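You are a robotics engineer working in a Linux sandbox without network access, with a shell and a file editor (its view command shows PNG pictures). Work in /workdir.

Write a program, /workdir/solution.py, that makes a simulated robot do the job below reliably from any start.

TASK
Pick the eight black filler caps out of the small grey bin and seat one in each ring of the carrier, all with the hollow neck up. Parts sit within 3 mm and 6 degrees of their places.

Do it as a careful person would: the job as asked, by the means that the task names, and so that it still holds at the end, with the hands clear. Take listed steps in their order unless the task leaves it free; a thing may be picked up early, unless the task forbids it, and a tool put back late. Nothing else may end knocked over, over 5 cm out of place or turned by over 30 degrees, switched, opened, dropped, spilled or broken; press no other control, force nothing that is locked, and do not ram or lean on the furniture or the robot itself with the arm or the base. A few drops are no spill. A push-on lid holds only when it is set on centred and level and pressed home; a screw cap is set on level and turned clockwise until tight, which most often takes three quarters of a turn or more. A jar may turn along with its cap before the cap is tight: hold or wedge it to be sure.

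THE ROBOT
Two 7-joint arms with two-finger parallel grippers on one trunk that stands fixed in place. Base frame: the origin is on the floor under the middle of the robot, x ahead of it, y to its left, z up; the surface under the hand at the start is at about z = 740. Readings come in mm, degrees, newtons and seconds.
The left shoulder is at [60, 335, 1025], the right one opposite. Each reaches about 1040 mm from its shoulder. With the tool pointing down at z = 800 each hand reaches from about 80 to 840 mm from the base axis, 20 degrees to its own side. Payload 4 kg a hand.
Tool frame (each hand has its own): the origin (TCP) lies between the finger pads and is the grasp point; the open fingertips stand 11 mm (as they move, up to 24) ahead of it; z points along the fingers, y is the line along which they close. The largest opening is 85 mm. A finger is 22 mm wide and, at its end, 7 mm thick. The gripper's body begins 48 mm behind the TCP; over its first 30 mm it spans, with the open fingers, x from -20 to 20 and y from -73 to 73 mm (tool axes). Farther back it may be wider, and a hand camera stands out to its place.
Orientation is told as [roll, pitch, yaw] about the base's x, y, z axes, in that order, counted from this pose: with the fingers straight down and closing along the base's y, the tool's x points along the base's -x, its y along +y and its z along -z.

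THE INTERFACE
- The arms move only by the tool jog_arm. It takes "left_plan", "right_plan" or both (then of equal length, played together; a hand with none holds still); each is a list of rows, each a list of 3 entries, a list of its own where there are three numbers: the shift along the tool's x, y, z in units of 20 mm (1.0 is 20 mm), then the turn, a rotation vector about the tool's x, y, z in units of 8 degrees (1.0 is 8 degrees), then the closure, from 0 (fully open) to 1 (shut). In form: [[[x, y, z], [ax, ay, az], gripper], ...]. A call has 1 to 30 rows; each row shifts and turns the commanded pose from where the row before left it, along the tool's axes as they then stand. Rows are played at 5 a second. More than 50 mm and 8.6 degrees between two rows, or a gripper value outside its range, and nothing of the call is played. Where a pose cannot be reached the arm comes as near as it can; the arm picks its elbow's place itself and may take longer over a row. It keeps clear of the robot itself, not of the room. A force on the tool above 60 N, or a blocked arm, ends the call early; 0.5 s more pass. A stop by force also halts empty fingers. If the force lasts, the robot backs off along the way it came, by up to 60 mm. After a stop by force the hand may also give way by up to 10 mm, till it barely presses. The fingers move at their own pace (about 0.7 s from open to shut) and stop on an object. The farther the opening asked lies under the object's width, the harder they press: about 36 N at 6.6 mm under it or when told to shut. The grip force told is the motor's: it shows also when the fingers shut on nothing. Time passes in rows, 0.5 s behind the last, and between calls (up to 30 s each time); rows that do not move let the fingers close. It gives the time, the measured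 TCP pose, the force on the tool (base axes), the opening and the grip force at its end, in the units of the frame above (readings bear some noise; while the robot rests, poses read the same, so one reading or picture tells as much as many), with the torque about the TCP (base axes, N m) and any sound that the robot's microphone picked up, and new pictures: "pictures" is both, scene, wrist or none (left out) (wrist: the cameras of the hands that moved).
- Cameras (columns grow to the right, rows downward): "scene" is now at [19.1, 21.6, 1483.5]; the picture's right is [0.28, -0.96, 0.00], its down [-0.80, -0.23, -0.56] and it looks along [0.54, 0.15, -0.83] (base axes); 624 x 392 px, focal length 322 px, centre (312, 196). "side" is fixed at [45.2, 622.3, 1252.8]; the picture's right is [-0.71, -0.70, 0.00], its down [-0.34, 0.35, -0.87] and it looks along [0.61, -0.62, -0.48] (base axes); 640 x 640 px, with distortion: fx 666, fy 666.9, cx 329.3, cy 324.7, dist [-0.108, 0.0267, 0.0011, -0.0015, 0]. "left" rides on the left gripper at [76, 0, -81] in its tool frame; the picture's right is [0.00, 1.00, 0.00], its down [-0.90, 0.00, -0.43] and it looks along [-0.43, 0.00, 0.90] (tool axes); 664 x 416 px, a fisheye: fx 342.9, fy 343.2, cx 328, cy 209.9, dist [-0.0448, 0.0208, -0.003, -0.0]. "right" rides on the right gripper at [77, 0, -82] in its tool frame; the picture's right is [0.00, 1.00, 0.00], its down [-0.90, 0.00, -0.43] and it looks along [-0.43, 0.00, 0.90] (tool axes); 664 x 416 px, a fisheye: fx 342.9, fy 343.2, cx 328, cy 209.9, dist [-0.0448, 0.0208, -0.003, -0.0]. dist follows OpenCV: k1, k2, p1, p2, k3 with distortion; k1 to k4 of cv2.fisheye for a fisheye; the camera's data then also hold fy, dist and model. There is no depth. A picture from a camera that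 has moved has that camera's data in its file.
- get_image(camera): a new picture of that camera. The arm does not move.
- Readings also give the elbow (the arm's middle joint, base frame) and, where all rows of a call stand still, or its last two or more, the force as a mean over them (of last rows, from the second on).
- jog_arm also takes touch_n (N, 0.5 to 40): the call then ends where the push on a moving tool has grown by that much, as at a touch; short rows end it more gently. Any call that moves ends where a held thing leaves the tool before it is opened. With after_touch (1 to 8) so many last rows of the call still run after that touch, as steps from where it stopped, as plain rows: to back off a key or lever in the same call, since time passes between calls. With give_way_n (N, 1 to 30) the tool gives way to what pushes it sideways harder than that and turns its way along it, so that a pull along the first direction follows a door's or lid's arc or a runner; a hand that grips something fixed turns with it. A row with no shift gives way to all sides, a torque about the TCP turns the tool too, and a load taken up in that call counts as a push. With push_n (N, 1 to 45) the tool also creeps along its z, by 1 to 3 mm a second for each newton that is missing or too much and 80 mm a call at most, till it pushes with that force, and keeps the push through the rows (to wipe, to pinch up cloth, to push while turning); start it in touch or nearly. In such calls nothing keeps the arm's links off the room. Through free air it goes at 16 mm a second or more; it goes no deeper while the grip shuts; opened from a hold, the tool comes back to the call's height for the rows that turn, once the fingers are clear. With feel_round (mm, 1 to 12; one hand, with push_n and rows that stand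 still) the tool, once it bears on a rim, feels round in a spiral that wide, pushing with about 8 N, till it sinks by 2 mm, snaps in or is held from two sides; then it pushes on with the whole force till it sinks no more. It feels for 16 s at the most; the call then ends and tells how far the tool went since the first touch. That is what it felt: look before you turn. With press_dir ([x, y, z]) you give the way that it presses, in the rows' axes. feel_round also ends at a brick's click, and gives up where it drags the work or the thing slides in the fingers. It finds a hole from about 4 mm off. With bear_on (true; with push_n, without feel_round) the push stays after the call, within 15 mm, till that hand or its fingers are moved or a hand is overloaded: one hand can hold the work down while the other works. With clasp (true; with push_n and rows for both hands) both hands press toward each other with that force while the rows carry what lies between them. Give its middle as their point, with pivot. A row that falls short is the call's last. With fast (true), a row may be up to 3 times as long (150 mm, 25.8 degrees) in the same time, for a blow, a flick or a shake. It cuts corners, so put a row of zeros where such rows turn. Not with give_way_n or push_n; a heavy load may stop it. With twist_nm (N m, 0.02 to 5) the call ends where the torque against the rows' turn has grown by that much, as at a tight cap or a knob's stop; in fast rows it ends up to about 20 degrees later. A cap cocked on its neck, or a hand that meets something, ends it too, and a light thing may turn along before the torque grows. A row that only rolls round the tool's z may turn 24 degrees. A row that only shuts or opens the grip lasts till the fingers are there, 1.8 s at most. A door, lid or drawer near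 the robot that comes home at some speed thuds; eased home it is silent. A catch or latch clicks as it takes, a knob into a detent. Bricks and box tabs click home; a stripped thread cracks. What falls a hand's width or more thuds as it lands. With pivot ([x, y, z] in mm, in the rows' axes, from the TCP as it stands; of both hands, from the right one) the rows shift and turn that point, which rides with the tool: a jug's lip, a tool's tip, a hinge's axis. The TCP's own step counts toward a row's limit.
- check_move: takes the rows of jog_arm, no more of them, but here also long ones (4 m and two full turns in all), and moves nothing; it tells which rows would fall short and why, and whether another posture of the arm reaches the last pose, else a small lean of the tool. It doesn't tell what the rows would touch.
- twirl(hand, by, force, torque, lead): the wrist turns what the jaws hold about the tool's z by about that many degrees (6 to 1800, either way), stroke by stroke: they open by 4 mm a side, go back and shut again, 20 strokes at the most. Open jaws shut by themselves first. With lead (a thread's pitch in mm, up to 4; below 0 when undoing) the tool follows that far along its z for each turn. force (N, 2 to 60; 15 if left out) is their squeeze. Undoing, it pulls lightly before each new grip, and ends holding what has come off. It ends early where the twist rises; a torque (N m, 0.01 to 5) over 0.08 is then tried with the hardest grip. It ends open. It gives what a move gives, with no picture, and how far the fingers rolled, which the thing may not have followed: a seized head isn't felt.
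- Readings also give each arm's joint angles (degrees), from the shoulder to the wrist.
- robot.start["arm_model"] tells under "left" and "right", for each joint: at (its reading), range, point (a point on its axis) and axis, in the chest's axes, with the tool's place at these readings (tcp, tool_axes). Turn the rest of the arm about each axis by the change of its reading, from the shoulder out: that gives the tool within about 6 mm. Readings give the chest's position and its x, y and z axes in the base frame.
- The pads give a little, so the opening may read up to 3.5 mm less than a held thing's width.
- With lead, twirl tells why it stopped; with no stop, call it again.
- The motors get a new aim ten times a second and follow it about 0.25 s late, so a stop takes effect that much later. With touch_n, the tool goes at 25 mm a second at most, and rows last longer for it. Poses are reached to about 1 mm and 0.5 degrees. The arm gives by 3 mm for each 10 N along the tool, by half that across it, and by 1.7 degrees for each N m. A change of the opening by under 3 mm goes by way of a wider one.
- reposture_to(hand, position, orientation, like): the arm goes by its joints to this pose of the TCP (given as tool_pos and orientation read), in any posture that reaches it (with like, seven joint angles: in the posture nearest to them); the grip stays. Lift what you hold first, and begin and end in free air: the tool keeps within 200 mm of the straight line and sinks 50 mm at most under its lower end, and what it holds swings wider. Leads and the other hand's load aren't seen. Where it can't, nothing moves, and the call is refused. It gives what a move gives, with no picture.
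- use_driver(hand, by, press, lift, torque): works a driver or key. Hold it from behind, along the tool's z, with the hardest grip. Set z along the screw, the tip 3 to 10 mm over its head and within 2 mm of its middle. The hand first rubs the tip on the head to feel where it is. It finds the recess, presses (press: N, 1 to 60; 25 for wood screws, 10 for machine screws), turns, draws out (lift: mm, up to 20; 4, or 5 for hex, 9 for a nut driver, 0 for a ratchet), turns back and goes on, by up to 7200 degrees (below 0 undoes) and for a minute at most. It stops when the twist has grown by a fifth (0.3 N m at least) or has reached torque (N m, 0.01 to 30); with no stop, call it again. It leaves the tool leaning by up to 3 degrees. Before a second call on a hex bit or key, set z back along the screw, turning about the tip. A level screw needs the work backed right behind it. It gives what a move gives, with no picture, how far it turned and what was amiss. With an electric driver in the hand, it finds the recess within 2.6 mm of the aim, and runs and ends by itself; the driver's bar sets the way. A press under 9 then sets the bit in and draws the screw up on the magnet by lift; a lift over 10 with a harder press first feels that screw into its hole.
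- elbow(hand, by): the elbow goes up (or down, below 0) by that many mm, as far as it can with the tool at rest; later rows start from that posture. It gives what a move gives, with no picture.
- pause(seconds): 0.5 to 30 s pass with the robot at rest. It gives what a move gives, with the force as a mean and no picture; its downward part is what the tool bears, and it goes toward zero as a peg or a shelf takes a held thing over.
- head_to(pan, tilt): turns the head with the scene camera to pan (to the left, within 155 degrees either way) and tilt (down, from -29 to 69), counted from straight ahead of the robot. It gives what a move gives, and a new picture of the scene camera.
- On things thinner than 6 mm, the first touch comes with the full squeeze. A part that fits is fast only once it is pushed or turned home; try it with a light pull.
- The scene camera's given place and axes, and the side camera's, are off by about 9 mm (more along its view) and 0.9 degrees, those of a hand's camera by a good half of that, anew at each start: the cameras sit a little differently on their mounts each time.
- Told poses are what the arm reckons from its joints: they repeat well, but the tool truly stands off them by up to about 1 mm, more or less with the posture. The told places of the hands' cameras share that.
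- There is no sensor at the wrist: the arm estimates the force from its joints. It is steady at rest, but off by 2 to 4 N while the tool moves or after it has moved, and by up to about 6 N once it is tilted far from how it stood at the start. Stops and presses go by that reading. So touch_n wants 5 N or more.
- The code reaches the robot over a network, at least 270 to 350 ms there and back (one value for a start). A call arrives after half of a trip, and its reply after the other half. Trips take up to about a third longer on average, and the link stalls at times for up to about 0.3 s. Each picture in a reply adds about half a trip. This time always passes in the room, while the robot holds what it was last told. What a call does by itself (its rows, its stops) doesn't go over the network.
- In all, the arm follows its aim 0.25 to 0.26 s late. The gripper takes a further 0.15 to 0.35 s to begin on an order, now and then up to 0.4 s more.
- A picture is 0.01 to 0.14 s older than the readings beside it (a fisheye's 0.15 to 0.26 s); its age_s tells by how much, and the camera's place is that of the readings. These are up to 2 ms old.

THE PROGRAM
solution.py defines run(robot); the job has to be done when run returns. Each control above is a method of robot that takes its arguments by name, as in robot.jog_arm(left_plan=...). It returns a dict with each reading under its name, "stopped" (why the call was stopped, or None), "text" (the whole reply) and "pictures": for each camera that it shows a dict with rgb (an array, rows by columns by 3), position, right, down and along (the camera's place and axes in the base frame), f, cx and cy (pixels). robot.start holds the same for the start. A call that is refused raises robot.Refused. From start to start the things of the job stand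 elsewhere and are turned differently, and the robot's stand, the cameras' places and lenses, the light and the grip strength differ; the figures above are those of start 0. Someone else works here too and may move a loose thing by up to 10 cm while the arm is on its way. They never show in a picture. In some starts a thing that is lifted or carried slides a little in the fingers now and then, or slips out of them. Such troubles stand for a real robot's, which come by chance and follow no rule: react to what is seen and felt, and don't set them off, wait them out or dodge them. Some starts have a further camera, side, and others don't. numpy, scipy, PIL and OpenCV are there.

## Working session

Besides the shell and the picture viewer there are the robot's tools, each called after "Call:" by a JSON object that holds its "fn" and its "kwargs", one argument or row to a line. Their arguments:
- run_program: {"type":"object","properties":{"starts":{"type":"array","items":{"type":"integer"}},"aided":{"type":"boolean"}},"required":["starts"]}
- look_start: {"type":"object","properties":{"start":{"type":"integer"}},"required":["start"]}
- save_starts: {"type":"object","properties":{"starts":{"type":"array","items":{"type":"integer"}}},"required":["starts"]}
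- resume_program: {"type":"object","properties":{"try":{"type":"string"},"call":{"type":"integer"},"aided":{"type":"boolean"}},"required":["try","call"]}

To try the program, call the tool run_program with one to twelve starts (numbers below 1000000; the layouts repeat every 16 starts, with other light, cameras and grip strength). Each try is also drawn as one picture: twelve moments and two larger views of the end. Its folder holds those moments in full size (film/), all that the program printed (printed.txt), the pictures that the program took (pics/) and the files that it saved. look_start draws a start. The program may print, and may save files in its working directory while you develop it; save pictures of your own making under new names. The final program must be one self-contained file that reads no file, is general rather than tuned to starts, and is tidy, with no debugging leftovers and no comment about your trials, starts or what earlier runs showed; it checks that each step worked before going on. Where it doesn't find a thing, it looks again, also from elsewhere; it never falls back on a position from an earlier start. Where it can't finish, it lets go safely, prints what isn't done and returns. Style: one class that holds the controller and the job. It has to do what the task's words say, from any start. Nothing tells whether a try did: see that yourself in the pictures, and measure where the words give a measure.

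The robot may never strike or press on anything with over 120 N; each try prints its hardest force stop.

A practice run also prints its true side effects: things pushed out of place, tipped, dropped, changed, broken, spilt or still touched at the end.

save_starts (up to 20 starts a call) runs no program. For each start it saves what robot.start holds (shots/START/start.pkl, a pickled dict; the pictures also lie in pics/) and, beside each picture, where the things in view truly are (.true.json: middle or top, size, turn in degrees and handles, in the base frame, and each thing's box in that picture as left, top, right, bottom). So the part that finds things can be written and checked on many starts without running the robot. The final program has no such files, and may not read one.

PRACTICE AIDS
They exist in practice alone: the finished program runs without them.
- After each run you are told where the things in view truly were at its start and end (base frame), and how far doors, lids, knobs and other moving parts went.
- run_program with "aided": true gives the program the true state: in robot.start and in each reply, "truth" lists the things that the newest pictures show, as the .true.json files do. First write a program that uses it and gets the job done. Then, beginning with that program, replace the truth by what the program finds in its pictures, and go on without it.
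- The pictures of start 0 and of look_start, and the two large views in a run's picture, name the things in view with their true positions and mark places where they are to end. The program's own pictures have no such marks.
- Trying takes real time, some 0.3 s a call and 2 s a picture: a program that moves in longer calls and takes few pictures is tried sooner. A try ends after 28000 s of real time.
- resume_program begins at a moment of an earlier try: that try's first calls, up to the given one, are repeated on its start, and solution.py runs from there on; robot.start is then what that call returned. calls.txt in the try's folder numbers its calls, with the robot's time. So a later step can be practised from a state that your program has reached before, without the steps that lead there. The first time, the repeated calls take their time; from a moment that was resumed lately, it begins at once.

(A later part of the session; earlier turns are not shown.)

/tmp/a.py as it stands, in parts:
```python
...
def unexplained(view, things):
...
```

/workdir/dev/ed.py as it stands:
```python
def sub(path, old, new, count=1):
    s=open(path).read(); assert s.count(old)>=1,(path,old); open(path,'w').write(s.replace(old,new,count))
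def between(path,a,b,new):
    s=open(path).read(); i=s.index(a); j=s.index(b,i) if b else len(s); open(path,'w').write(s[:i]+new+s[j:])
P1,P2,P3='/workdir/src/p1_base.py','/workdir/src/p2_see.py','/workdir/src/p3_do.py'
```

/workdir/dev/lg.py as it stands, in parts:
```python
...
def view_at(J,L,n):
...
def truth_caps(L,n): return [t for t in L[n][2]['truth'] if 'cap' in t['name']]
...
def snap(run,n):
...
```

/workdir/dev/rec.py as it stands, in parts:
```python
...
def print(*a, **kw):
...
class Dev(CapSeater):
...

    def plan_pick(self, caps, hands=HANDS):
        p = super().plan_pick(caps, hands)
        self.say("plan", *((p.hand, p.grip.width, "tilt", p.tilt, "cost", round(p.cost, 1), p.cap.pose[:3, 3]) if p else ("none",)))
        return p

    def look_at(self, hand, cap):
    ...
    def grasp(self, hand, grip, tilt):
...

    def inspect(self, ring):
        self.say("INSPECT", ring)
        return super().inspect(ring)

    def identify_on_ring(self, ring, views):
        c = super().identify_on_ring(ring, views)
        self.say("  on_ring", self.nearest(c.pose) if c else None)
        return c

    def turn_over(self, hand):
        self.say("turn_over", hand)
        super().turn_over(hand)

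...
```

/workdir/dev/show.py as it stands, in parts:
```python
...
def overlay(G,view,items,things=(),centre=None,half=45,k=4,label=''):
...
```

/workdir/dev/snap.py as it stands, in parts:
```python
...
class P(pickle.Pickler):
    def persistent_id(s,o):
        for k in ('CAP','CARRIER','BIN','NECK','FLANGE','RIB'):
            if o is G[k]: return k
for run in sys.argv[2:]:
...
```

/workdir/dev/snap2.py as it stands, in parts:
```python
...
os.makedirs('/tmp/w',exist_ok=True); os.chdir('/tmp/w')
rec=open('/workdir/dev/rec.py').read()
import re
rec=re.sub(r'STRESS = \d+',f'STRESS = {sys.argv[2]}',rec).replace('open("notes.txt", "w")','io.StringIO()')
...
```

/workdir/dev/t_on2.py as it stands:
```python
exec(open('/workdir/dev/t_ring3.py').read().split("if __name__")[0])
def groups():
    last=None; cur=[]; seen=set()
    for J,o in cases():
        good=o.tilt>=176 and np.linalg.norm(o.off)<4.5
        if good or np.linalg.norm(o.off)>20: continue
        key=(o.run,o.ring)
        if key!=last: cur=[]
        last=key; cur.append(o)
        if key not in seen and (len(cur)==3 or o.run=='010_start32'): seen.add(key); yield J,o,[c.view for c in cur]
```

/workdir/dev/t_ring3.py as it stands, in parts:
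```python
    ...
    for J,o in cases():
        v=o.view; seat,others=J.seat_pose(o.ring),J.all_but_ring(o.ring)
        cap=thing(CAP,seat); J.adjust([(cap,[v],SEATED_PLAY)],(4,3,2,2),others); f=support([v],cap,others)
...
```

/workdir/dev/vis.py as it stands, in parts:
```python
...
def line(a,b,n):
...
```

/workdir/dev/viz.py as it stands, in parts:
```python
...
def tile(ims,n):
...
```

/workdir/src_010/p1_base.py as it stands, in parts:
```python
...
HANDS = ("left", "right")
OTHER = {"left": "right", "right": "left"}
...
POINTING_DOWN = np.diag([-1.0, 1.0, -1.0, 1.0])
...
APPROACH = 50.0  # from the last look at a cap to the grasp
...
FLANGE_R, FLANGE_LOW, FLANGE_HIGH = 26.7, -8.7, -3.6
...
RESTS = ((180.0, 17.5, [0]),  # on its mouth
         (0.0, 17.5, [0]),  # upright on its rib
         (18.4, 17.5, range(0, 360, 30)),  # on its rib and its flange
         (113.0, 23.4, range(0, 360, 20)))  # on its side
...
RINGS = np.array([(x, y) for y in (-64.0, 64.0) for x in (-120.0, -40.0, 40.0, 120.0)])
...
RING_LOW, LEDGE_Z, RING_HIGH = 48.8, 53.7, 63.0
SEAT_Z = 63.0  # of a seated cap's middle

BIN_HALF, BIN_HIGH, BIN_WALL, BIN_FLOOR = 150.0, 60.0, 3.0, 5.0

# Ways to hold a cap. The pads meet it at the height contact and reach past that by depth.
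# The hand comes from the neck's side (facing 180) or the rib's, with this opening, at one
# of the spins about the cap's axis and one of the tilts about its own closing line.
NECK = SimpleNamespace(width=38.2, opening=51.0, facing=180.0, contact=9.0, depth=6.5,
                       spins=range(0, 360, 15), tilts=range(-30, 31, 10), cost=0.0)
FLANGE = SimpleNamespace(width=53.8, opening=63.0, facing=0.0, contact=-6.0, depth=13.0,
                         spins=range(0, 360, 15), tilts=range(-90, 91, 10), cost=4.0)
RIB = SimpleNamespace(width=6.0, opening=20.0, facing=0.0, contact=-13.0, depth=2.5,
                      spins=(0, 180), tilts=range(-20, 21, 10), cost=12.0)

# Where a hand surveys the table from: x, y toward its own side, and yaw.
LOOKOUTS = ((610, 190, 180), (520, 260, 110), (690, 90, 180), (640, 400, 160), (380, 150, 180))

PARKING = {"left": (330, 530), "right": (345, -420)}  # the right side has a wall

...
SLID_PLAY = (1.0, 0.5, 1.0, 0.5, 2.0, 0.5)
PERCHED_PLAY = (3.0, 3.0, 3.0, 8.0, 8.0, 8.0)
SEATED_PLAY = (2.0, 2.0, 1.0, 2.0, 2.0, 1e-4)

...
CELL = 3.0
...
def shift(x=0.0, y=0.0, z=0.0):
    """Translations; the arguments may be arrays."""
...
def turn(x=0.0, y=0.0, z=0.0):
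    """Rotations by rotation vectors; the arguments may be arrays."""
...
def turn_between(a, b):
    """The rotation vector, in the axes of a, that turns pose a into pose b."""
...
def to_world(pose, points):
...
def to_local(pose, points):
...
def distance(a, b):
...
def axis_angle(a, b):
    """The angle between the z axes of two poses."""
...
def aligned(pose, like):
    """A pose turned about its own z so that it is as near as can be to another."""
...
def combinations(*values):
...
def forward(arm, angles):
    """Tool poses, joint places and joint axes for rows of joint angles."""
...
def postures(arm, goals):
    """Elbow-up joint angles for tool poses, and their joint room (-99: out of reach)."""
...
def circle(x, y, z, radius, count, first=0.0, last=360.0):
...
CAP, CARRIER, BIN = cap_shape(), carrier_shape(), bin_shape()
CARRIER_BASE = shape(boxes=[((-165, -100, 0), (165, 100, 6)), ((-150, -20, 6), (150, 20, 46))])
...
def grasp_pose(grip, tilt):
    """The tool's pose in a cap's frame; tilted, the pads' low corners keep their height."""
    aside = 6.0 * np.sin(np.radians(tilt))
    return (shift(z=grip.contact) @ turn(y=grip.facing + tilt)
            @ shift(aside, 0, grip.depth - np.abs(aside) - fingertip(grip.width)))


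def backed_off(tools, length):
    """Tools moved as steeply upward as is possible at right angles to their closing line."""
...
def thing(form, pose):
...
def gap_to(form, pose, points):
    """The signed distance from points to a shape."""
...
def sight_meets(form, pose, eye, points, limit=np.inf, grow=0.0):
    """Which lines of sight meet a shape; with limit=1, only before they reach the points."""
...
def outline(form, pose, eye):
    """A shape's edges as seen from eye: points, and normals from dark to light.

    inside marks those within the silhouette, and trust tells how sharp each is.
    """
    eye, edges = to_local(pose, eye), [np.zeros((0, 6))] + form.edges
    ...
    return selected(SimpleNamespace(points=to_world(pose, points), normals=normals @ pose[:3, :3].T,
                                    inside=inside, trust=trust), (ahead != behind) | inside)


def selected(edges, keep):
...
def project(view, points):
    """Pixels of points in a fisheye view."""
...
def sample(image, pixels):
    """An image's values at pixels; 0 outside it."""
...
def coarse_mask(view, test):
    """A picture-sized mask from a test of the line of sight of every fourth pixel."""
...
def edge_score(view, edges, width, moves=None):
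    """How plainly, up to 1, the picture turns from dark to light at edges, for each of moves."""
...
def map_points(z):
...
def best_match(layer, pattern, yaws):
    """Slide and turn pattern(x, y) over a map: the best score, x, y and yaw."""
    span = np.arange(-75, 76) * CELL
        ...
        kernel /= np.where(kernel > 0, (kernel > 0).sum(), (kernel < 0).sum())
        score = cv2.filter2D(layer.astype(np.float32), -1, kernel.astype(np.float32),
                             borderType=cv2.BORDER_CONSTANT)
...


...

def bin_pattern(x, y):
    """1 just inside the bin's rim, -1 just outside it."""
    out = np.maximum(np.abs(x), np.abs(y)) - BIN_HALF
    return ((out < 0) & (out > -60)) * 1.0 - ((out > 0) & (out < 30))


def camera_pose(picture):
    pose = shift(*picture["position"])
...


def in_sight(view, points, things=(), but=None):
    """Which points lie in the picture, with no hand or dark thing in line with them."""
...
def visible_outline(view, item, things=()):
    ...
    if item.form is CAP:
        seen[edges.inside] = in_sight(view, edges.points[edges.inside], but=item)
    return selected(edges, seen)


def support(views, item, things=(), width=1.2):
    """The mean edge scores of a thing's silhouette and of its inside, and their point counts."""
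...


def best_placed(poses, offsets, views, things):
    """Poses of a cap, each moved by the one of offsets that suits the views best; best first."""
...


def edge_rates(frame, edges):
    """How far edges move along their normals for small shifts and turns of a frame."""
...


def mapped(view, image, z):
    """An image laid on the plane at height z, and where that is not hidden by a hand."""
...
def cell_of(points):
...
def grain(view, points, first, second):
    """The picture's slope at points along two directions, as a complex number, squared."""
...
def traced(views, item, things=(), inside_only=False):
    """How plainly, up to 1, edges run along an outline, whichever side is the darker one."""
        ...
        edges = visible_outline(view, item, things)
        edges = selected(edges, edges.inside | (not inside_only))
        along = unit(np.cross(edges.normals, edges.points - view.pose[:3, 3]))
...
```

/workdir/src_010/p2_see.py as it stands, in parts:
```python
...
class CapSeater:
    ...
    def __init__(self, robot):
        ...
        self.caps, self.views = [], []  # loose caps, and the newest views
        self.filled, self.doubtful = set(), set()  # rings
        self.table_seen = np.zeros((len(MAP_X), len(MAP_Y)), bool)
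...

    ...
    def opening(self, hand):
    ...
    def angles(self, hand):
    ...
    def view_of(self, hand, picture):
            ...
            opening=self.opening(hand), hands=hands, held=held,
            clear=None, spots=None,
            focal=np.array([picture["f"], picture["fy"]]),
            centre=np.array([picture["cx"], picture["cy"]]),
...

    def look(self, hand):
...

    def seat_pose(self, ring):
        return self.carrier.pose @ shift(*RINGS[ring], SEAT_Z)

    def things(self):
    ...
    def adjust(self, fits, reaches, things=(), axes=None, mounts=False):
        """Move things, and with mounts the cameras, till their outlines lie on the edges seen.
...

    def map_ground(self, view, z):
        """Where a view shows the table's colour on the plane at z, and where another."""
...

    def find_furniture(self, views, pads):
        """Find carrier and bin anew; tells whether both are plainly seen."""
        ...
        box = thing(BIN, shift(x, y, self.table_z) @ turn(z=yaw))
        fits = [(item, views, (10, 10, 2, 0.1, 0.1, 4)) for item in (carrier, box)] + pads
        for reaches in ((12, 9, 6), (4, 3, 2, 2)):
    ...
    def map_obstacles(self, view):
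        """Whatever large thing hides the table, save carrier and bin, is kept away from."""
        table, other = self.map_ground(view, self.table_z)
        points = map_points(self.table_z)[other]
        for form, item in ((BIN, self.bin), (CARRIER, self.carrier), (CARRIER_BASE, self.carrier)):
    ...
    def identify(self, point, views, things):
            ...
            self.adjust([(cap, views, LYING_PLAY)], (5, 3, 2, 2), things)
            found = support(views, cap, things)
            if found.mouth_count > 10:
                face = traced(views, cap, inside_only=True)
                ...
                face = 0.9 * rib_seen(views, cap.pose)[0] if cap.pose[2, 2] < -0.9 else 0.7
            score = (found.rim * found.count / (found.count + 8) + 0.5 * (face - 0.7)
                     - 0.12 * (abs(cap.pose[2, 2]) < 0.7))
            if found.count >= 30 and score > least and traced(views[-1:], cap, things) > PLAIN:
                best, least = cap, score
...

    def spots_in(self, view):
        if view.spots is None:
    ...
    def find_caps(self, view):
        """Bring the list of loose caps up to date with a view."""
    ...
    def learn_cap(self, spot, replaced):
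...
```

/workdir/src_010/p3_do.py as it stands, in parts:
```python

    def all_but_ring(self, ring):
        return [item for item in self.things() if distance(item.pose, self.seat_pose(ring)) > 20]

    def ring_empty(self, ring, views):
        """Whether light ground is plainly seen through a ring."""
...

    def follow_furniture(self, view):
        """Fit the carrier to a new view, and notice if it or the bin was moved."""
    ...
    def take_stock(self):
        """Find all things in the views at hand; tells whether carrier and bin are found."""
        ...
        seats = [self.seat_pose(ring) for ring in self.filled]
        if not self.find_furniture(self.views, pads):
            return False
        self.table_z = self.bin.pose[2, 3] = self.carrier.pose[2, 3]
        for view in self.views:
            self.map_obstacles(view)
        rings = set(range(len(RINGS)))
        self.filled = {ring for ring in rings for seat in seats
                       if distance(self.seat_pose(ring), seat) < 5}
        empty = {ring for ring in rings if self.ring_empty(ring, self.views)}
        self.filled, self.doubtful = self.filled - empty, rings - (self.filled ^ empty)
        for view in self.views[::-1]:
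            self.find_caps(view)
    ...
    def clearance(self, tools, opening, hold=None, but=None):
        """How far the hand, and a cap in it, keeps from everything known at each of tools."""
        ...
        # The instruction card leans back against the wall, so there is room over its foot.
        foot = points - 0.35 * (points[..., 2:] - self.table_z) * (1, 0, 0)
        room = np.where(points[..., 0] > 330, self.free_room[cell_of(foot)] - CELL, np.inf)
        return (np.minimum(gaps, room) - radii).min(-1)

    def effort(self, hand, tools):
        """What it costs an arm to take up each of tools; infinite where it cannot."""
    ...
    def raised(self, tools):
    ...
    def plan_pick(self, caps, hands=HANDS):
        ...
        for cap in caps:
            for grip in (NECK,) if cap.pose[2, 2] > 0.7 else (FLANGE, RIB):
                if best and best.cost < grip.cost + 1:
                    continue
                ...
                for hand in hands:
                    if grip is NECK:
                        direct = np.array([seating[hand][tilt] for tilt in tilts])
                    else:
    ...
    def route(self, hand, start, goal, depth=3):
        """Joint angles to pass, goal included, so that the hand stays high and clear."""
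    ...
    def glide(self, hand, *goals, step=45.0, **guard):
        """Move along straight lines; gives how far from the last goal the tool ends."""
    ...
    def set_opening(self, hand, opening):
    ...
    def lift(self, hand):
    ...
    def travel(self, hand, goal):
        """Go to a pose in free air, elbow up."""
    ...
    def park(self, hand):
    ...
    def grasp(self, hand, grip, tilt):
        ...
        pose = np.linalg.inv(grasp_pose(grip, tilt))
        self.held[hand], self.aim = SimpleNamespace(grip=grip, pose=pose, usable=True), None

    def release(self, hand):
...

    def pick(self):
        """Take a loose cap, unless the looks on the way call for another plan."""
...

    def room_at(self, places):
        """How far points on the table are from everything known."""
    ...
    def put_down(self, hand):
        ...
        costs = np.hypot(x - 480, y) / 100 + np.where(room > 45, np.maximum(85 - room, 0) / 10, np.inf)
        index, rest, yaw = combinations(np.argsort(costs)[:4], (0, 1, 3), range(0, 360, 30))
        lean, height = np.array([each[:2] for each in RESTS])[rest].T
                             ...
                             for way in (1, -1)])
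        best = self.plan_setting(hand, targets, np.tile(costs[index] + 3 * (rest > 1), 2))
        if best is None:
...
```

```bash
cd /workdir && cat > /tmp/e.py <<'E'
exec(open('/workdir/dev/ed.py').read())
# --- grips, places
between(P1,"# Ways to hold a cap.","# Where a hand surveys",'''# Ways to hold a cap. The pads meet it at the height contact and reach past that by depth.
# The hand comes from the neck's side (facing 180) or the rib's, with this opening, at one
# of the spins about the cap's axis and one of the tilts about its own closing line.
# LIP only serves to free a cap that is stuck askew in the carrier.
NECK = SimpleNamespace(width=38.2, opening=51.0, facing=180.0, contact=9.0, depth=6.5,
                       spins=range(0, 360, 15), tilts=range(-30, 31, 10), cost=0.0)
FLANGE = SimpleNamespace(width=53.8, opening=63.0, facing=0.0, contact=-6.0, depth=13.0,
                         spins=range(0, 360, 15), tilts=range(-90, 91, 10), cost=4.0)
RIB = SimpleNamespace(width=6.0, opening=20.0, facing=0.0, contact=-13.0, depth=2.5,
                      spins=(0, 180), tilts=range(-20, 21, 10), cost=12.0)
LIP = SimpleNamespace(width=38.2, opening=51.0, facing=180.0, contact=13.5, depth=4.0,
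                      spins=range(0, 360, 15), tilts=range(-90, 91, 10), cost=8.0)

''')
sub(P1,"SEAT_Z = 63.0  # of a seated cap's middle\n","""SEAT_Z = 63.0  # of a seated cap's middle
PERCHES = np.vstack([RINGS, [(-80, 0), (0, 0), (80, 0)]])  # a cap can also lie between the arms
""")
sub(P1,"PERCHED_PLAY = (3.0, 3.0, 3.0, 8.0, 8.0, 8.0)\n","")
sub(P1,"aside = 6.0 * np.sin(np.radians(tilt))","aside = (grip is not LIP) * 6.0 * np.sin(np.radians(tilt))")
# --- outline parts
sub(P1,"""    inside marks those within the silhouette, and trust tells how sharp each is.
""","""    Their part is 0 on the silhouette, 1 on the mouth and 2 on the boss; trust tells
    how sharp each is.
""")
sub(P1,"""                                    inside=inside, trust=trust), (ahead != behind) | inside)""",
"""                                    part=part, trust=trust), (ahead != behind) | inside)""")
sub(P1,"""        seen[edges.inside] = in_sight(view, edges.points[edges.inside], but=item)
""","""        seen[edges.part > 0] = in_sight(view, edges.points[edges.part > 0], but=item)
""")
between(P1,"def support(","def best_placed",'''def support(views, item, things=()):
    """The mean edge scores and the point counts of a cap's silhouette, mouth and boss."""
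    sums, counts = np.zeros(3), np.zeros(3)
    for view in views:
        edges = visible_outline(view, item, things)
        pixel = distance(view.pose, item.pose) / view.focal[0]
        sums += np.bincount(edges.part, edge_score(view, edges, max(1.2, 1.5 * pixel)), 3)
        counts += np.bincount(edges.part, minlength=3)
    return sums / np.maximum(counts, 1), counts


''')
sub(P1,"edges = selected(edges, edges.inside | (not inside_only))","edges = selected(edges, edges.part >= inside_only)")
sub(P1,"def edge_rates(",'''def unexplained(view, things):
    """A picture that is 1 where it is dark for no known reason, and -4 where it is light."""
    free = coarse_mask(view, lambda points: in_sight(view, points, things))
    return np.where(view.grey > 0.4 * np.percentile(view.grey, 80), -4, free).astype(np.float32)


def cover_score(view, image, pose, offsets):
    """How well a cap, moved by each of offsets, covers an image and matches the mouth seen."""
    eye = view.pose[:3, 3]
    across = np.linalg.svd((pose[:3, 3] - eye)[None])[2][1:]
    points = pose[:3, 3] + np.transpose(combinations(*[np.arange(-30, 31, 3.0)] * 2)) @ across
    points = points[sight_meets(CAP, pose, eye, points)]
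    area = (170 / np.linalg.norm(pose[:3, 3] + offsets - eye, axis=1)) ** 2
    edges = outline(CAP, pose, eye)
    return (area * sample(image, project(view, points + offsets[:, None])).sum(1)
            + 3 * (edge_score(view, selected(edges, edges.part == 1), 1.8, offsets) - 0.5).sum(1))


def edge_rates(''')
# --- bin by edges
sub(P1,'''    """Slide and turn pattern(x, y) over a map: the best score, x, y and yaw."""''',
'''    """Slide and turn pattern(x, y) over the map layer(yaw): the best score, x, y and yaw."""''')
sub(P1,"cv2.filter2D(layer.astype(np.float32)","cv2.filter2D(layer(yaw).astype(np.float32)")
between(P1,"def bin_pattern","def camera_pose",'''def bin_pattern(x, y):
    """1 on the two sides of the bin's rim that cross its x axis, -1 on the other two."""
    on_rim = np.abs(np.maximum(np.abs(x), np.abs(y)) - BIN_HALF + BIN_WALL) < 6
    return on_rim * np.sign(np.abs(x) - np.abs(y))


''')
between(P2,"    def map_ground(","        fits = [(item, views, (10, 10",'''    def search_furniture(self, views):
        """Rough poses of the carrier, by its dark rings, and of the bin, by its rim's edges."""
        dark, rim, count = 0, 0, 0.5
        for view in views:
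            grey, seen = mapped(view, view.grey, self.table_z + BIN_HIGH - 1)
            slopes = grain(view, map_points(self.table_z + BIN_HIGH), *CELL * np.eye(3)[:2])
            dark += seen * (grey < 0.45 * np.percentile(view.grey, 80))
            rim += seen * slopes / (np.abs(slopes) + 0.01)
            count += seen
        _, x, y, yaw = best_match(lambda yaw: dark / count, carrier_pattern, range(0, 180, 4))
        carrier = shift(x, y, self.table_z) @ turn(z=yaw)
        rim *= (gap_to(CARRIER_BASE, carrier, map_points(self.table_z)) > 10) / count
        _, x, y, yaw = best_match(lambda yaw: (rim * np.exp(-2j * np.radians(yaw))).real,
                                  bin_pattern, range(0, 90, 3))
        return carrier, shift(x, y, self.table_z) @ turn(z=yaw)

    def fit_furniture(self, poses, views, pads):
        """Fit carrier and bin from rough poses on; tells whether both are plainly seen."""
        carrier, box = thing(CARRIER, poses[0]), thing(BIN, poses[1])
''')
sub(P2,'''        table, other = self.map_ground(view, self.table_z)
''','''        green, seen = mapped(view, view.green, self.table_z)
        clipped = seen & (mapped(view, view.clipped, self.table_z)[0] > 0.1)
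        if clipped.sum() > 0.5 * seen.sum():
            return
        seen &= ~clipped
        bright = mapped(view, view.grey, self.table_z)[0] > 0.3 * np.percentile(view.grey, 80)
        table = seen & bright & (green > np.percentile(green[seen & bright], (5, 80)).mean())
        other = seen & ~table
''')
sub(P2,"            clear=None, spots=None,\n","            clear=None, spots=None, clipped=(rgb[..., 1] > 251).astype(np.float32),\n")
sub(P3,'''        if not self.find_furniture(self.views, pads):
            return False
''','''        known = self.calibrated and (self.carrier.pose, self.bin.pose)
        if not (known and self.fit_furniture(known, self.views, pads)
                or self.fit_furniture(self.search_furniture(self.views), self.views, pads)):
            return False
''')
# --- identify
sub(P2,'''            found = support(views, cap, things)
            if found.mouth_count > 10:''','''            scores, counts = support(views, cap, things)
            if counts[1] > 10:''')
sub(P2,"score = (found.rim * found.count / (found.count + 8)","score = (scores[0] * counts[0] / (counts[0] + 8)")
sub(P2,"if found.count >= 30 and","if counts[0] >= 30 and")
between(P2,"    def identify_on_ring(","    def spots_in",'''    def identify_on_perch(self, perch, views):
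        """The cap that lies askew on the carrier, or None. Dark on dark, it has few edges."""
        seat = self.seat_pose(perch)
        images = [unexplained(view, self.all_but_perch(perch)) for view in views]
        solid = to_world(self.carrier.pose, np.vstack(CARRIER.edges)[:, :3])
        solid = solid[np.linalg.norm(solid - seat[:3, 3], axis=1) < 55]
        x, y = combinations(*[np.arange(-120, 121, 20)] * 2)
        poses = (seat @ turn(x, y))[np.hypot(x, y) <= 120]
        offsets = np.transpose(combinations(*[np.arange(-n, n + 1, 4.0) for n in (20, 20, 8)]))
        for step in (8, 4, 2, 0):
            scores = np.array([
                sum(cover_score(view, image, pose, offsets) for view, image in zip(views, images))
                + 2 * np.minimum(gap_to(CAP, pose, solid - offsets[:, None]), 0).sum(1)
                for pose in poses])
            i, j = np.unravel_index(scores.argmax(), scores.shape)
            best, steps = shift(*offsets[j]) @ poses[i], np.arange(-2, 3) * step
            poses = best @ turn(*combinations(steps, steps))
            offsets = np.transpose(combinations(steps, steps, steps)) / 4
        return thing(CAP, best) if scores.max() > 30 * len(views) else None

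''')
sub(P2,'''    def seat_pose(self, ring):
        return self.carrier.pose @ shift(*RINGS[ring], SEAT_Z)''','''    def seat_pose(self, perch):
        return self.carrier.pose @ shift(*PERCHES[perch], SEAT_Z)''')
sub(P2,"self.filled, self.doubtful = set(), set()  # rings","self.filled, self.doubtful = set(), set()  # indices of PERCHES")
between(P3,"    def all_but_ring(","    def follow_furniture",'''    def all_but_perch(self, perch):
        return [item for item in self.things() if distance(item.pose, self.seat_pose(perch)) > 20]

    def perch_empty(self, perch, views):
        """Whether light ground is plainly seen at a perch."""
        seat, others = self.seat_pose(perch), self.all_but_perch(perch)
        points = to_world(seat, np.vstack([circle(0, 0, FLANGE_HIGH, r, 12) for r in (5, 12)])[:, :3])
        light = []
        for view in views:
            if distance(view.pose, seat) < 520:
                levels = sample(view.grey, project(view, points[in_sight(view, points, others)]))
                light += list(levels > 0.3 * np.percentile(view.grey, 80))
        return len(light) >= 10 and np.mean(light) > 0.6

    def cap_seated(self, ring, view):
        """Whether a view from close by shows a cap that sits level in a ring, neck up."""
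        seat, others = self.seat_pose(ring), self.all_but_perch(ring)
        cap = thing(CAP, seat)
        self.adjust([(cap, [view], SEATED_PLAY)], (4, 3, 2, 2), others)
        scores, counts = support([view], cap, others)
        return (counts[1] >= 16 and scores[1:].min() > 0.37
                and distance(cap.pose, seat) < 2.8 and axis_angle(cap.pose, seat) < 5)

''')
sub(P3,'''        rings = set(range(len(RINGS)))
        self.filled = {ring for ring in rings for seat in seats
                       if distance(self.seat_pose(ring), seat) < 5}
        empty = {ring for ring in rings if self.ring_empty(ring, self.views)}
        self.filled, self.doubtful = self.filled - empty, rings - (self.filled ^ empty)
''','''        self.filled = {ring for ring in range(len(RINGS)) for seat in seats
                       if distance(self.seat_pose(ring), seat) < 5}
        self.doubtful = set()
        taken = {perch for perch in range(len(PERCHES)) if not self.perch_empty(perch, self.views)}
        self.filled, self.doubtful = self.filled & taken, taken - self.filled
''')
# --- clearance
sub(P3,'''        foot = points - 0.35 * (points[..., 2:] - self.table_z) * (1, 0, 0)
        room = np.where(points[..., 0] > 330, self.free_room[cell_of(foot)] - CELL, np.inf)
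        return (np.minimum(gaps, room) - radii).min(-1)
''','''        # What is mapped nearer than x = 340 is only the floor.
        points[..., 0] = np.maximum(points[..., 0] - 0.35 * (points[..., 2] - self.table_z), 340)
        return (np.minimum(gaps, self.free_room[cell_of(points)] - CELL) - radii).min(-1)
''')
sub(P3,'''            for grip in (NECK,) if cap.pose[2, 2] > 0.7 else (FLANGE, RIB):
''','''            for grip in grips or ((NECK,) if cap.pose[2, 2] > 0.7 else (FLANGE, RIB)):
''')
sub(P3,"def plan_pick(self, caps, hands=HANDS):","def plan_pick(self, caps, hands=HANDS, grips=None):")
sub(P3,'''        self.held[hand], self.aim = SimpleNamespace(grip=grip, pose=pose, usable=True), None
''','''        self.held[hand] = SimpleNamespace(grip=grip, pose=pose, usable=grip is not LIP)
        self.aim = None
''')
between(P3,"    def pick(self):","    def turn_over",'''    def go_above(self, plan):
        self.aim = plan.cap.pose @ plan.grasp
        self.park(OTHER[plan.hand])
        self.travel(plan.hand, plan.high)
        self.set_opening(plan.hand, plan.grip.opening)

    def take_up(self, plan, pose):
        """Go down to the cap at a pose, grasp it and lift it."""
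        tool = pose @ plan.grasp
        if self.glide(plan.hand, backed_off(tool, 35), tool, step=5.0, touch_n=10.0) > 3:
            raise RuntimeError("the fingers met something on the way to a cap")
        self.grasp(plan.hand, plan.grip, plan.tilt)
        self.caps = [cap for cap in self.caps if distance(cap.pose, pose) > 20]
        self.lift(plan.hand)

    def pick(self):
        """Take a loose cap, unless the looks on the way call for another plan."""
        plan = self.plan_pick(self.caps)
        if plan is None:
            raise RuntimeError("no loose cap is found within reach")
        hand, grip = plan.hand, plan.grip
        self.go_above(plan)
        cap = self.look_at(hand, plan.cap)
        plan = self.plan_pick([cap], [hand]) if cap else None
        if plan is None:
            return
        self.aim = cap.pose @ plan.grasp
        if plan.grip is not grip:
            self.set_opening(hand, plan.grip.opening)
        if np.linalg.norm(turn_between(self.tool(hand), plan.high)) > 20:
            self.travel(hand, plan.high)
        self.glide(hand, plan.high, backed_off(self.aim, APPROACH), step=25.0)
        seen = self.look_at(hand, cap)
        if seen and distance(seen.pose, cap.pose) < 6 and axis_angle(seen.pose, cap.pose) < 12:
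            self.take_up(plan, aligned(seen.pose, cap.pose))

''')
between(P3,"    def inspect(self","    def room_at",'''    def inspect(self, perch):
        """Look closely at a perch from three sides, and take a cap that lies wrongly on it."""
        spins, tilts = combinations(range(0, 360, 30), NECK.tilts)
        tools = self.raised(self.seat_pose(perch) @ turn(z=spins) @ grasp_pose(NECK, tilts))
        costs = np.array([self.effort(hand, tools) + (tilts / 20) ** 2 for hand in HANDS])
        costs[:, self.clearance(tools, NECK.opening) < 10] = np.inf
        views = []
        while len(views) < 3 and np.isfinite(costs.min()):
            which, best = np.unravel_index(costs.argmin(), costs.shape)
            hand = HANDS[which]
            costs[:, np.cos(np.radians(spins - spins[best])) > 0.4] = np.inf
            self.park(OTHER[hand])
            self.travel(hand, tools[best])
            self.set_opening(hand, NECK.opening)
            views.append(self.look(hand))
            self.follow_furniture(views[-1])
            if self.perch_empty(perch, views[-1:]):
                return
            if perch < len(RINGS) and self.cap_seated(perch, views[-1]):
                self.filled.add(perch)
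                self.surveyed = len(self.filled) < len(RINGS)
                return
        cap = self.identify_on_perch(perch, views) if views else None
        plan = cap and self.plan_pick([cap], grips=(NECK, LIP))
        if not plan:
            raise RuntimeError("there is no way to take what lies askew on the carrier")
        self.go_above(plan)
        self.take_up(plan, cap.pose)

''')
sub(P3,"index, rest, yaw = combinations(np.argsort(costs)[:4], (0, 1, 3), range(0, 360, 30))","index, rest, yaw = combinations(np.argsort(costs)[:4], range(len(RESTS)), range(0, 360, 30))")
sub(P3,"np.tile(costs[index] + 3 * (rest > 1), 2)","np.tile(costs[index] + 3 * np.maximum(rest - 1, 0), 2)")
R='/workdir/dev/rec.py'
sub(R,"def plan_pick(self, caps, hands=HANDS):\n        p = super().plan_pick(caps, hands)","def plan_pick(self, caps, hands=HANDS, grips=None):\n        p = super().plan_pick(caps, hands, grips)")
sub(R,'p.grip.width, "tilt"','p.grip.width, p.grip.contact, "tilt"')
sub(R,"def identify_on_ring(self, ring, views):\n        c = super().identify_on_ring(ring, views)","def identify_on_perch(self, ring, views):\n        c = super().identify_on_perch(ring, views)")
E
python3 /tmp/e.py; grep -n "all_but_ring\|ring_empty\|\.inside\|map_ground\|find_furniture\|identify_on_ring" src/*.py; sed -i "s/'NECK','FLANGE','RIB')/'NECK','FLANGE','RIB','LIP')/; s/if o is G\[k\]/if k in G and o is G[k]/" dev/snap.py dev/snap2.py; sed -i 's/all_but_ring/all_but_perch/g; s/ring_empty/perch_empty/g' dev/t_*.py
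cat > dev/t_on3.py <<'E'
exec(open('/workdir/dev/t_on2.py').read())
for J,o,views in groups():
    t0=time.time(); seat=J.seat_pose(o.ring); J.filled-={o.ring}
    c=J.identify_on_perch(o.ring,views); t1=time.time()
    p=J.plan_pick([c],grips=(NECK,LIP))
    print(o.run,o.ring,len(views),'true',o.tilt,o.off,'got',round(180-axis_angle(c.pose,seat)),to_local(seat,c.pose[:3,3]),'t%.1f'%(t1-t0),p and (p.hand,p.grip.contact,p.tilt,round(p.cost,1),J.clearance((c.pose@p.grasp)[None],51),axis_angle(c.pose@p.grasp,POINTING_DOWN)))
E
python3 dev/t_on3.py
```

```text
010_start32 2 1 true 139 [-0.1  1.7  5.8] got 137 [-3.9  1.   7. ] t3.3 ('left', 9.0, np.int64(30), np.float64(2.9), array([8.]), np.float64(13.226729886996994))
010_start40 4 3 true 140 [-1.   3.7 -5.3] got 138 [ 1.2  3.  -4. ] t7.0 None
010_start43 2 3 true 108 [3.1 3.3 4.8] got 73 [ 6.3  4.2 11. ] t7.1 ('left', 13.5, np.int64(90), np.float64(15.4), array([3.]), np.float64(16.658837854352242))
010_start45 1 3 true 101 [ 1.6 -2.6  3.9] got 101 [ 1.3 -0.9  4. ] t7.1 ('left', 13.5, np.int64(70), np.float64(20.2), array([2.9]), np.float64(10.114586257262323))
010_start46 5 3 true 109 [2.9 2.8 5.3] got 109 [3.1 0.8 6. ] t7.5 ('left', 13.5, np.int64(-70), np.float64(10.6), array([6.8]), np.float64(3.1266042297696086))
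```

```bash
cd /workdir && cat > /tmp/e.py <<'E'
exec(open('/workdir/dev/ed.py').read())
between(P2,"            i, j = np.unravel_index(scores.argmax()","    def spots_in",'''            best = (shift(*offsets[scores.argmax(1)].T) @ poses)[np.argsort(-scores.max(1))[:6]]
            steps = np.arange(-1, 2) * step
            poses = (best[:, None] @ turn(*combinations(steps, steps))).reshape(-1, 4, 4)
            offsets = np.transpose(combinations(*[np.arange(-2, 3) * step / 5] * 3))
        return thing(CAP, best[0]) if scores.max() > 30 * len(views) else None

''')
sub(P2,"for step in (8, 4, 2, 0):","for step in (10, 5, 3, 0):")
E
python3 /tmp/e.py; cat >> dev/t_on3.py <<'E'
    if not p:
        sp,ti=combinations(LIP.spins,LIP.tilts); T=c.pose@turn(z=sp)@grasp_pose(LIP,ti); k=axis_angle(T,POINTING_DOWN)<42; T,ti=T[k],ti[k]
        g=J.clearance(T,51); i=np.argsort(-g)[:4]; print(g[i],ti[i],axis_angle(T[i],POINTING_DOWN),[J.effort(h,T[i]) for h in HANDS])
E
python3 dev/t_on3.py
```

```text
010_start32 2 1 true 139 [-0.1  1.7  5.8] got 137 [-3.7  1.5  6. ] t3.7 ('left', 9.0, np.int64(30), np.float64(3.7), array([6.4]), np.float64(13.11494721473725))
010_start40 4 3 true 140 [-1.   3.7 -5.3] got 138 [ 1.2  3.1 -4. ] t7.7 None
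[1.9 1.9 1.  1. ] [ 40 -40 -40  40] [4.2 4.2 6.7 6.7] [array([0.3, inf, 1.9, 0.3]), array([inf, inf, inf, inf])]
010_start43 2 3 true 108 [3.1 3.3 4.8] got 116 [4.2 6.  4. ] t8.4 ('left', 9.0, np.int64(30), np.float64(9.4), array([2.1]), np.float64(34.168022329361825))
010_start45 1 3 true 101 [ 1.6 -2.6  3.9] got 100 [ 1.4 -0.8  4.2] t8.1 ('left', 13.5, np.int64(80), np.float64(19.0), array([3.6]), np.float64(1.2859619021105795))
010_start46 5 3 true 109 [2.9 2.8 5.3] got 106 [3.1 0.9 5.6] t7.9 ('left', 13.5, np.int64(-70), np.float64(11.1), array([6.]), np.float64(4.8885830516618665))
```

```bash
cd /workdir && cat > /tmp/e.py <<'E'
exec(open('/workdir/dev/ed.py').read())
between(P1,"LIP = Simple","# Where a hand surveys",'''LIPS = [SimpleNamespace(width=38.2, opening=51.0, facing=180.0, contact=13.5, depth=depth,
                        spins=range(0, 360, 15), tilts=range(-90, 91, 10), cost=cost)
        for depth, cost in ((5.0, 20.0), (2.0, 26.0))]

''')
sub(P1,"# LIP only serves to free a cap that is stuck askew in the carrier.","# The holds by the lip only serve to get a cap out of a tight place.")
sub(P1,"(grip is not LIP)","(grip not in LIPS)")
sub(P3,"usable=grip is not LIP","usable=grip not in LIPS")
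sub(P3,"for grip in grips or ((NECK,) if cap.pose[2, 2] > 0.7 else (FLANGE, RIB)):","for grip in ([NECK] if cap.pose[2, 2] > 0.7 else [FLANGE, RIB]) + LIPS:")
sub(P3,", hands=HANDS, grips=None):",", hands=HANDS):")
sub(P3,"self.plan_pick([cap], grips=(NECK, LIP))","self.plan_pick([cap])")
sub(P3,"""                    if grip is NECK:
                        direct""","""                    if grip is NECK:
                        direct""")
R='/workdir/dev/rec.py'
sub(R,"def plan_pick(self, caps, hands=HANDS, grips=None):\n        p = super().plan_pick(caps, hands, grips)","def plan_pick(self, caps, hands=HANDS):\n        p = super().plan_pick(caps, hands)")
sub(R,'p.grip.contact, "tilt"','p.grip.depth, "tilt"')
E
python3 /tmp/e.py; sed -i 's/,grips=(NECK,LIP)//; s/p.grip.contact/p.grip.depth/; s/LIP\./LIPS[0]./g; s/(LIP,/(LIPS[0],/' dev/t_on3.py;  python3 dev/t_on3.py
cat > /tmp/a.py <<'E'
exec(open('/workdir/dev/lg.py').read())
for run,n in [('010_start42',300),('010_start47',350),('010_start47',353),('010_start47',357),('010_start47',383),('010_start47',443),('010_start33',259),('010_start33',265),('010_start33',314)]:
    J,L,loc=snap(run,n); h,goal=loc['hand'],loc['goal']; arm=J.arms[h]
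    (q,),_=postures(arm,goal[None]); s=J.angles(h)
    try: print(run,n,len(J.route(h,s,q)))
    except RuntimeError as e:
        print(run,n,e)
        an=np.linspace(s,q,17); tools=forward(arm,an)[0]; line=np.linspace(tools[0],tools[-1],17)
        print('   gaps',J.clearance(tools,J.opening(h),J.held.get(h)),'sink',line[:,2,3].min()-tools[:,2,3].min(),'dev',distance(tools,line).max())
for run,n in [('010_start42',255),('010_start42',275),('010_start47',320)]:
    J,L,loc=snap(run,n); p=J.plan_pick(J.caps); print(run,n,[c.pose[:3,3] for c in J.caps],p and (p.hand,p.grip.width,p.grip.depth,p.tilt,p.cost))
E
python3 /tmp/a.py; sed -n 118,140p runs/010_start42/notes.txt | cut -c1-200
```

```text
010_start32 2 1 true 139 [-0.1  1.7  5.8] got 137 [-3.7  1.5  6. ] t3.8 ('left', 6.5, np.int64(30), np.float64(3.7), array([6.4]), np.float64(13.11494721473725))
010_start40 4 3 true 140 [-1.   3.7 -5.3] got 138 [ 1.2  3.1 -4. ] t7.5 ('left', 2.0, np.int64(40), np.float64(32.6), array([3.8]), np.float64(4.197309735591073))
010_start43 2 3 true 108 [3.1 3.3 4.8] got 116 [4.2 6.  4. ] t7.5 ('left', 5.0, np.int64(50), np.float64(24.8), array([5.2]), np.float64(15.818399963878448))
010_start45 1 3 true 101 [ 1.6 -2.6  3.9] got 100 [ 1.4 -0.8  4.2] t8.0 ('left', 5.0, np.int64(80), np.float64(32.4), array([2.6]), np.float64(1.2859619021105795))
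010_start46 5 3 true 109 [2.9 2.8 5.3] got 106 [3.1 0.9 5.6] t7.7 ('left', 5.0, np.int64(-70), np.float64(23.9), array([5.1]), np.float64(4.8885830516618665))
010_start42 300 2
010_start47 350 1
010_start47 353 1
010_start47 357 1
010_start47 383 1
010_start47 443 1
010_start33 259 1
010_start33 265 1
010_start33 314 1
010_start42 255 [] None
010_start42 275 [] None
010_start47 320 [] None
[528s #255] plan none
[528s #255] plan none
Looking again: no loose cap is found within reach.
[560s #267] survey: filled [0, 1, 2, 3, 4, 5] doubtful [] table 740.0 carrier [551.2 260.6 740. ] bin [ 622.6 -109.5  740. ] caps [(377, -109, 763, 113), (332, -256, 763, 113)]
[560s #267] plan none
[560s #267] plan right 53.8 tilt -60 cost 6.3 [ 332.6 -256.2  763.3]
[577s #272]   look_at err [ 0.3 -0.1  0.2] tilt 66/67 2 views; caps 1
[577s #272] plan right 53.8 tilt -60 cost 6.1 [ 332.3 -256.1  763.2]
[581s #275]   look_at gone
[581s #275] plan none
[581s #275] plan none
Looking again: no loose cap is found within reach.
[622s #288] survey: filled [0, 1, 2, 3, 4, 5] doubtful [] table 739.4 carrier [551.  260.6 739.4] bin [ 622.5 -109.7  739.4] caps [(377, -109, 762, 113), (332, -256, 762, 113)]
[622s #288] plan none
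[622s #288] plan right 53.8 tilt 70 cost 6.4 [ 377.1 -109.2  762.9]
[639s #293]   look_at err [-0.1 -0.4  0. ] tilt 67/67 3 views; caps 2
[639s #293] plan right 53.8 tilt 70 cost 6.1 [ 376.9 -109.4  763. ]
[644s #296]   look_at err [-0.1 -0.6  0. ] tilt 67/67 3 views; caps 2
[651s #298]   grasp right 53.9 F [-0.3, 1.4, 0.6]
[653s #299] turn_over right
Looking again: no free way for the right hand.
[668s #307] survey: filled [0, 1, 2, 3, 4, 5] doubtful [] table 739.8 carrier [550.7 260.5 739.8] bin [ 621.8 -109.8  739.8] caps [(332, -256, 762, 113)]
[668s #307] turn_over right
```

```bash
cd /workdir && cat > /tmp/a.py <<'E'
exec(open('/workdir/dev/lg.py').read())
J,L,loc=snap('010_start42',255)
ns=[n for n in range(256,268) if L[n][0]=='get_image']; print(ns)
J.views=[view_at(J,L,n) for n in ns]; J.take_stock(); print([(c.pose[:3,3],c.pose[:3,2]*10) for c in J.caps])
ims=[]
for n in (272,275):
    v=view_at(J,L,n); J.views.append(v)
    for c in J.caps:
        print(n,c.pose[:3,3],traced([v],c,J.things()),len(visible_outline(v,c,J.things()).points),distance(v.pose,c.pose))
        ims.append(show.overlay(G,v,[(c,(0,0,255))],J.things(),c.pose[:3,3],80,2))
    c=min(J.caps,key=lambda c:c.pose[0,3]); J.find_caps(v)
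    near = [each for each in J.caps if distance(each.pose, c.pose) < 33]
    if near: J.learn_cap(near[0].pose[:3, 3], near)
    print([(c.pose[:3,3],c.pose[:3,2]*10) for c in J.caps],[(t['centre'],t['tilt'],t['yaw']) for t in truth_caps(L,n) if t['centre'][0]<400])
cv2.imwrite('v/a.png',tile(ims,4))
E
python3 /tmp/a.py
```

```text
[258, 261, 264, 267]
[(array([ 377.6, -109.4,  763.4]), array([-4.1, -8.2, -3.9])), (array([ 332.6, -256.2,  763.3]), array([-5.7,  7.2, -3.9]))]
272 [ 377.6 -109.4  763.4] 0.28418556 69 217.33945861768
272 [ 332.6 -256.2  763.3] 0.616566 82 206.38981005827623
[(array([ 332.3, -256.1,  763.2]), array([-5.7,  7.2, -4. ]))] [([377.0, -109.0, 763.0], 67, -164.0), ([332.0, -256.0, 763.0], 67, -5.0)]
275 [ 332.3 -256.1  763.2] 0.46997932 100 151.04305944989503
[(array([ 332.3, -256.1,  763.2]), array([-5.7,  7.2, -4. ]))] [([377.0, -109.0, 763.0], 67, -164.0), ([332.0, -256.0, 763.0], 67, -5.0)]
```

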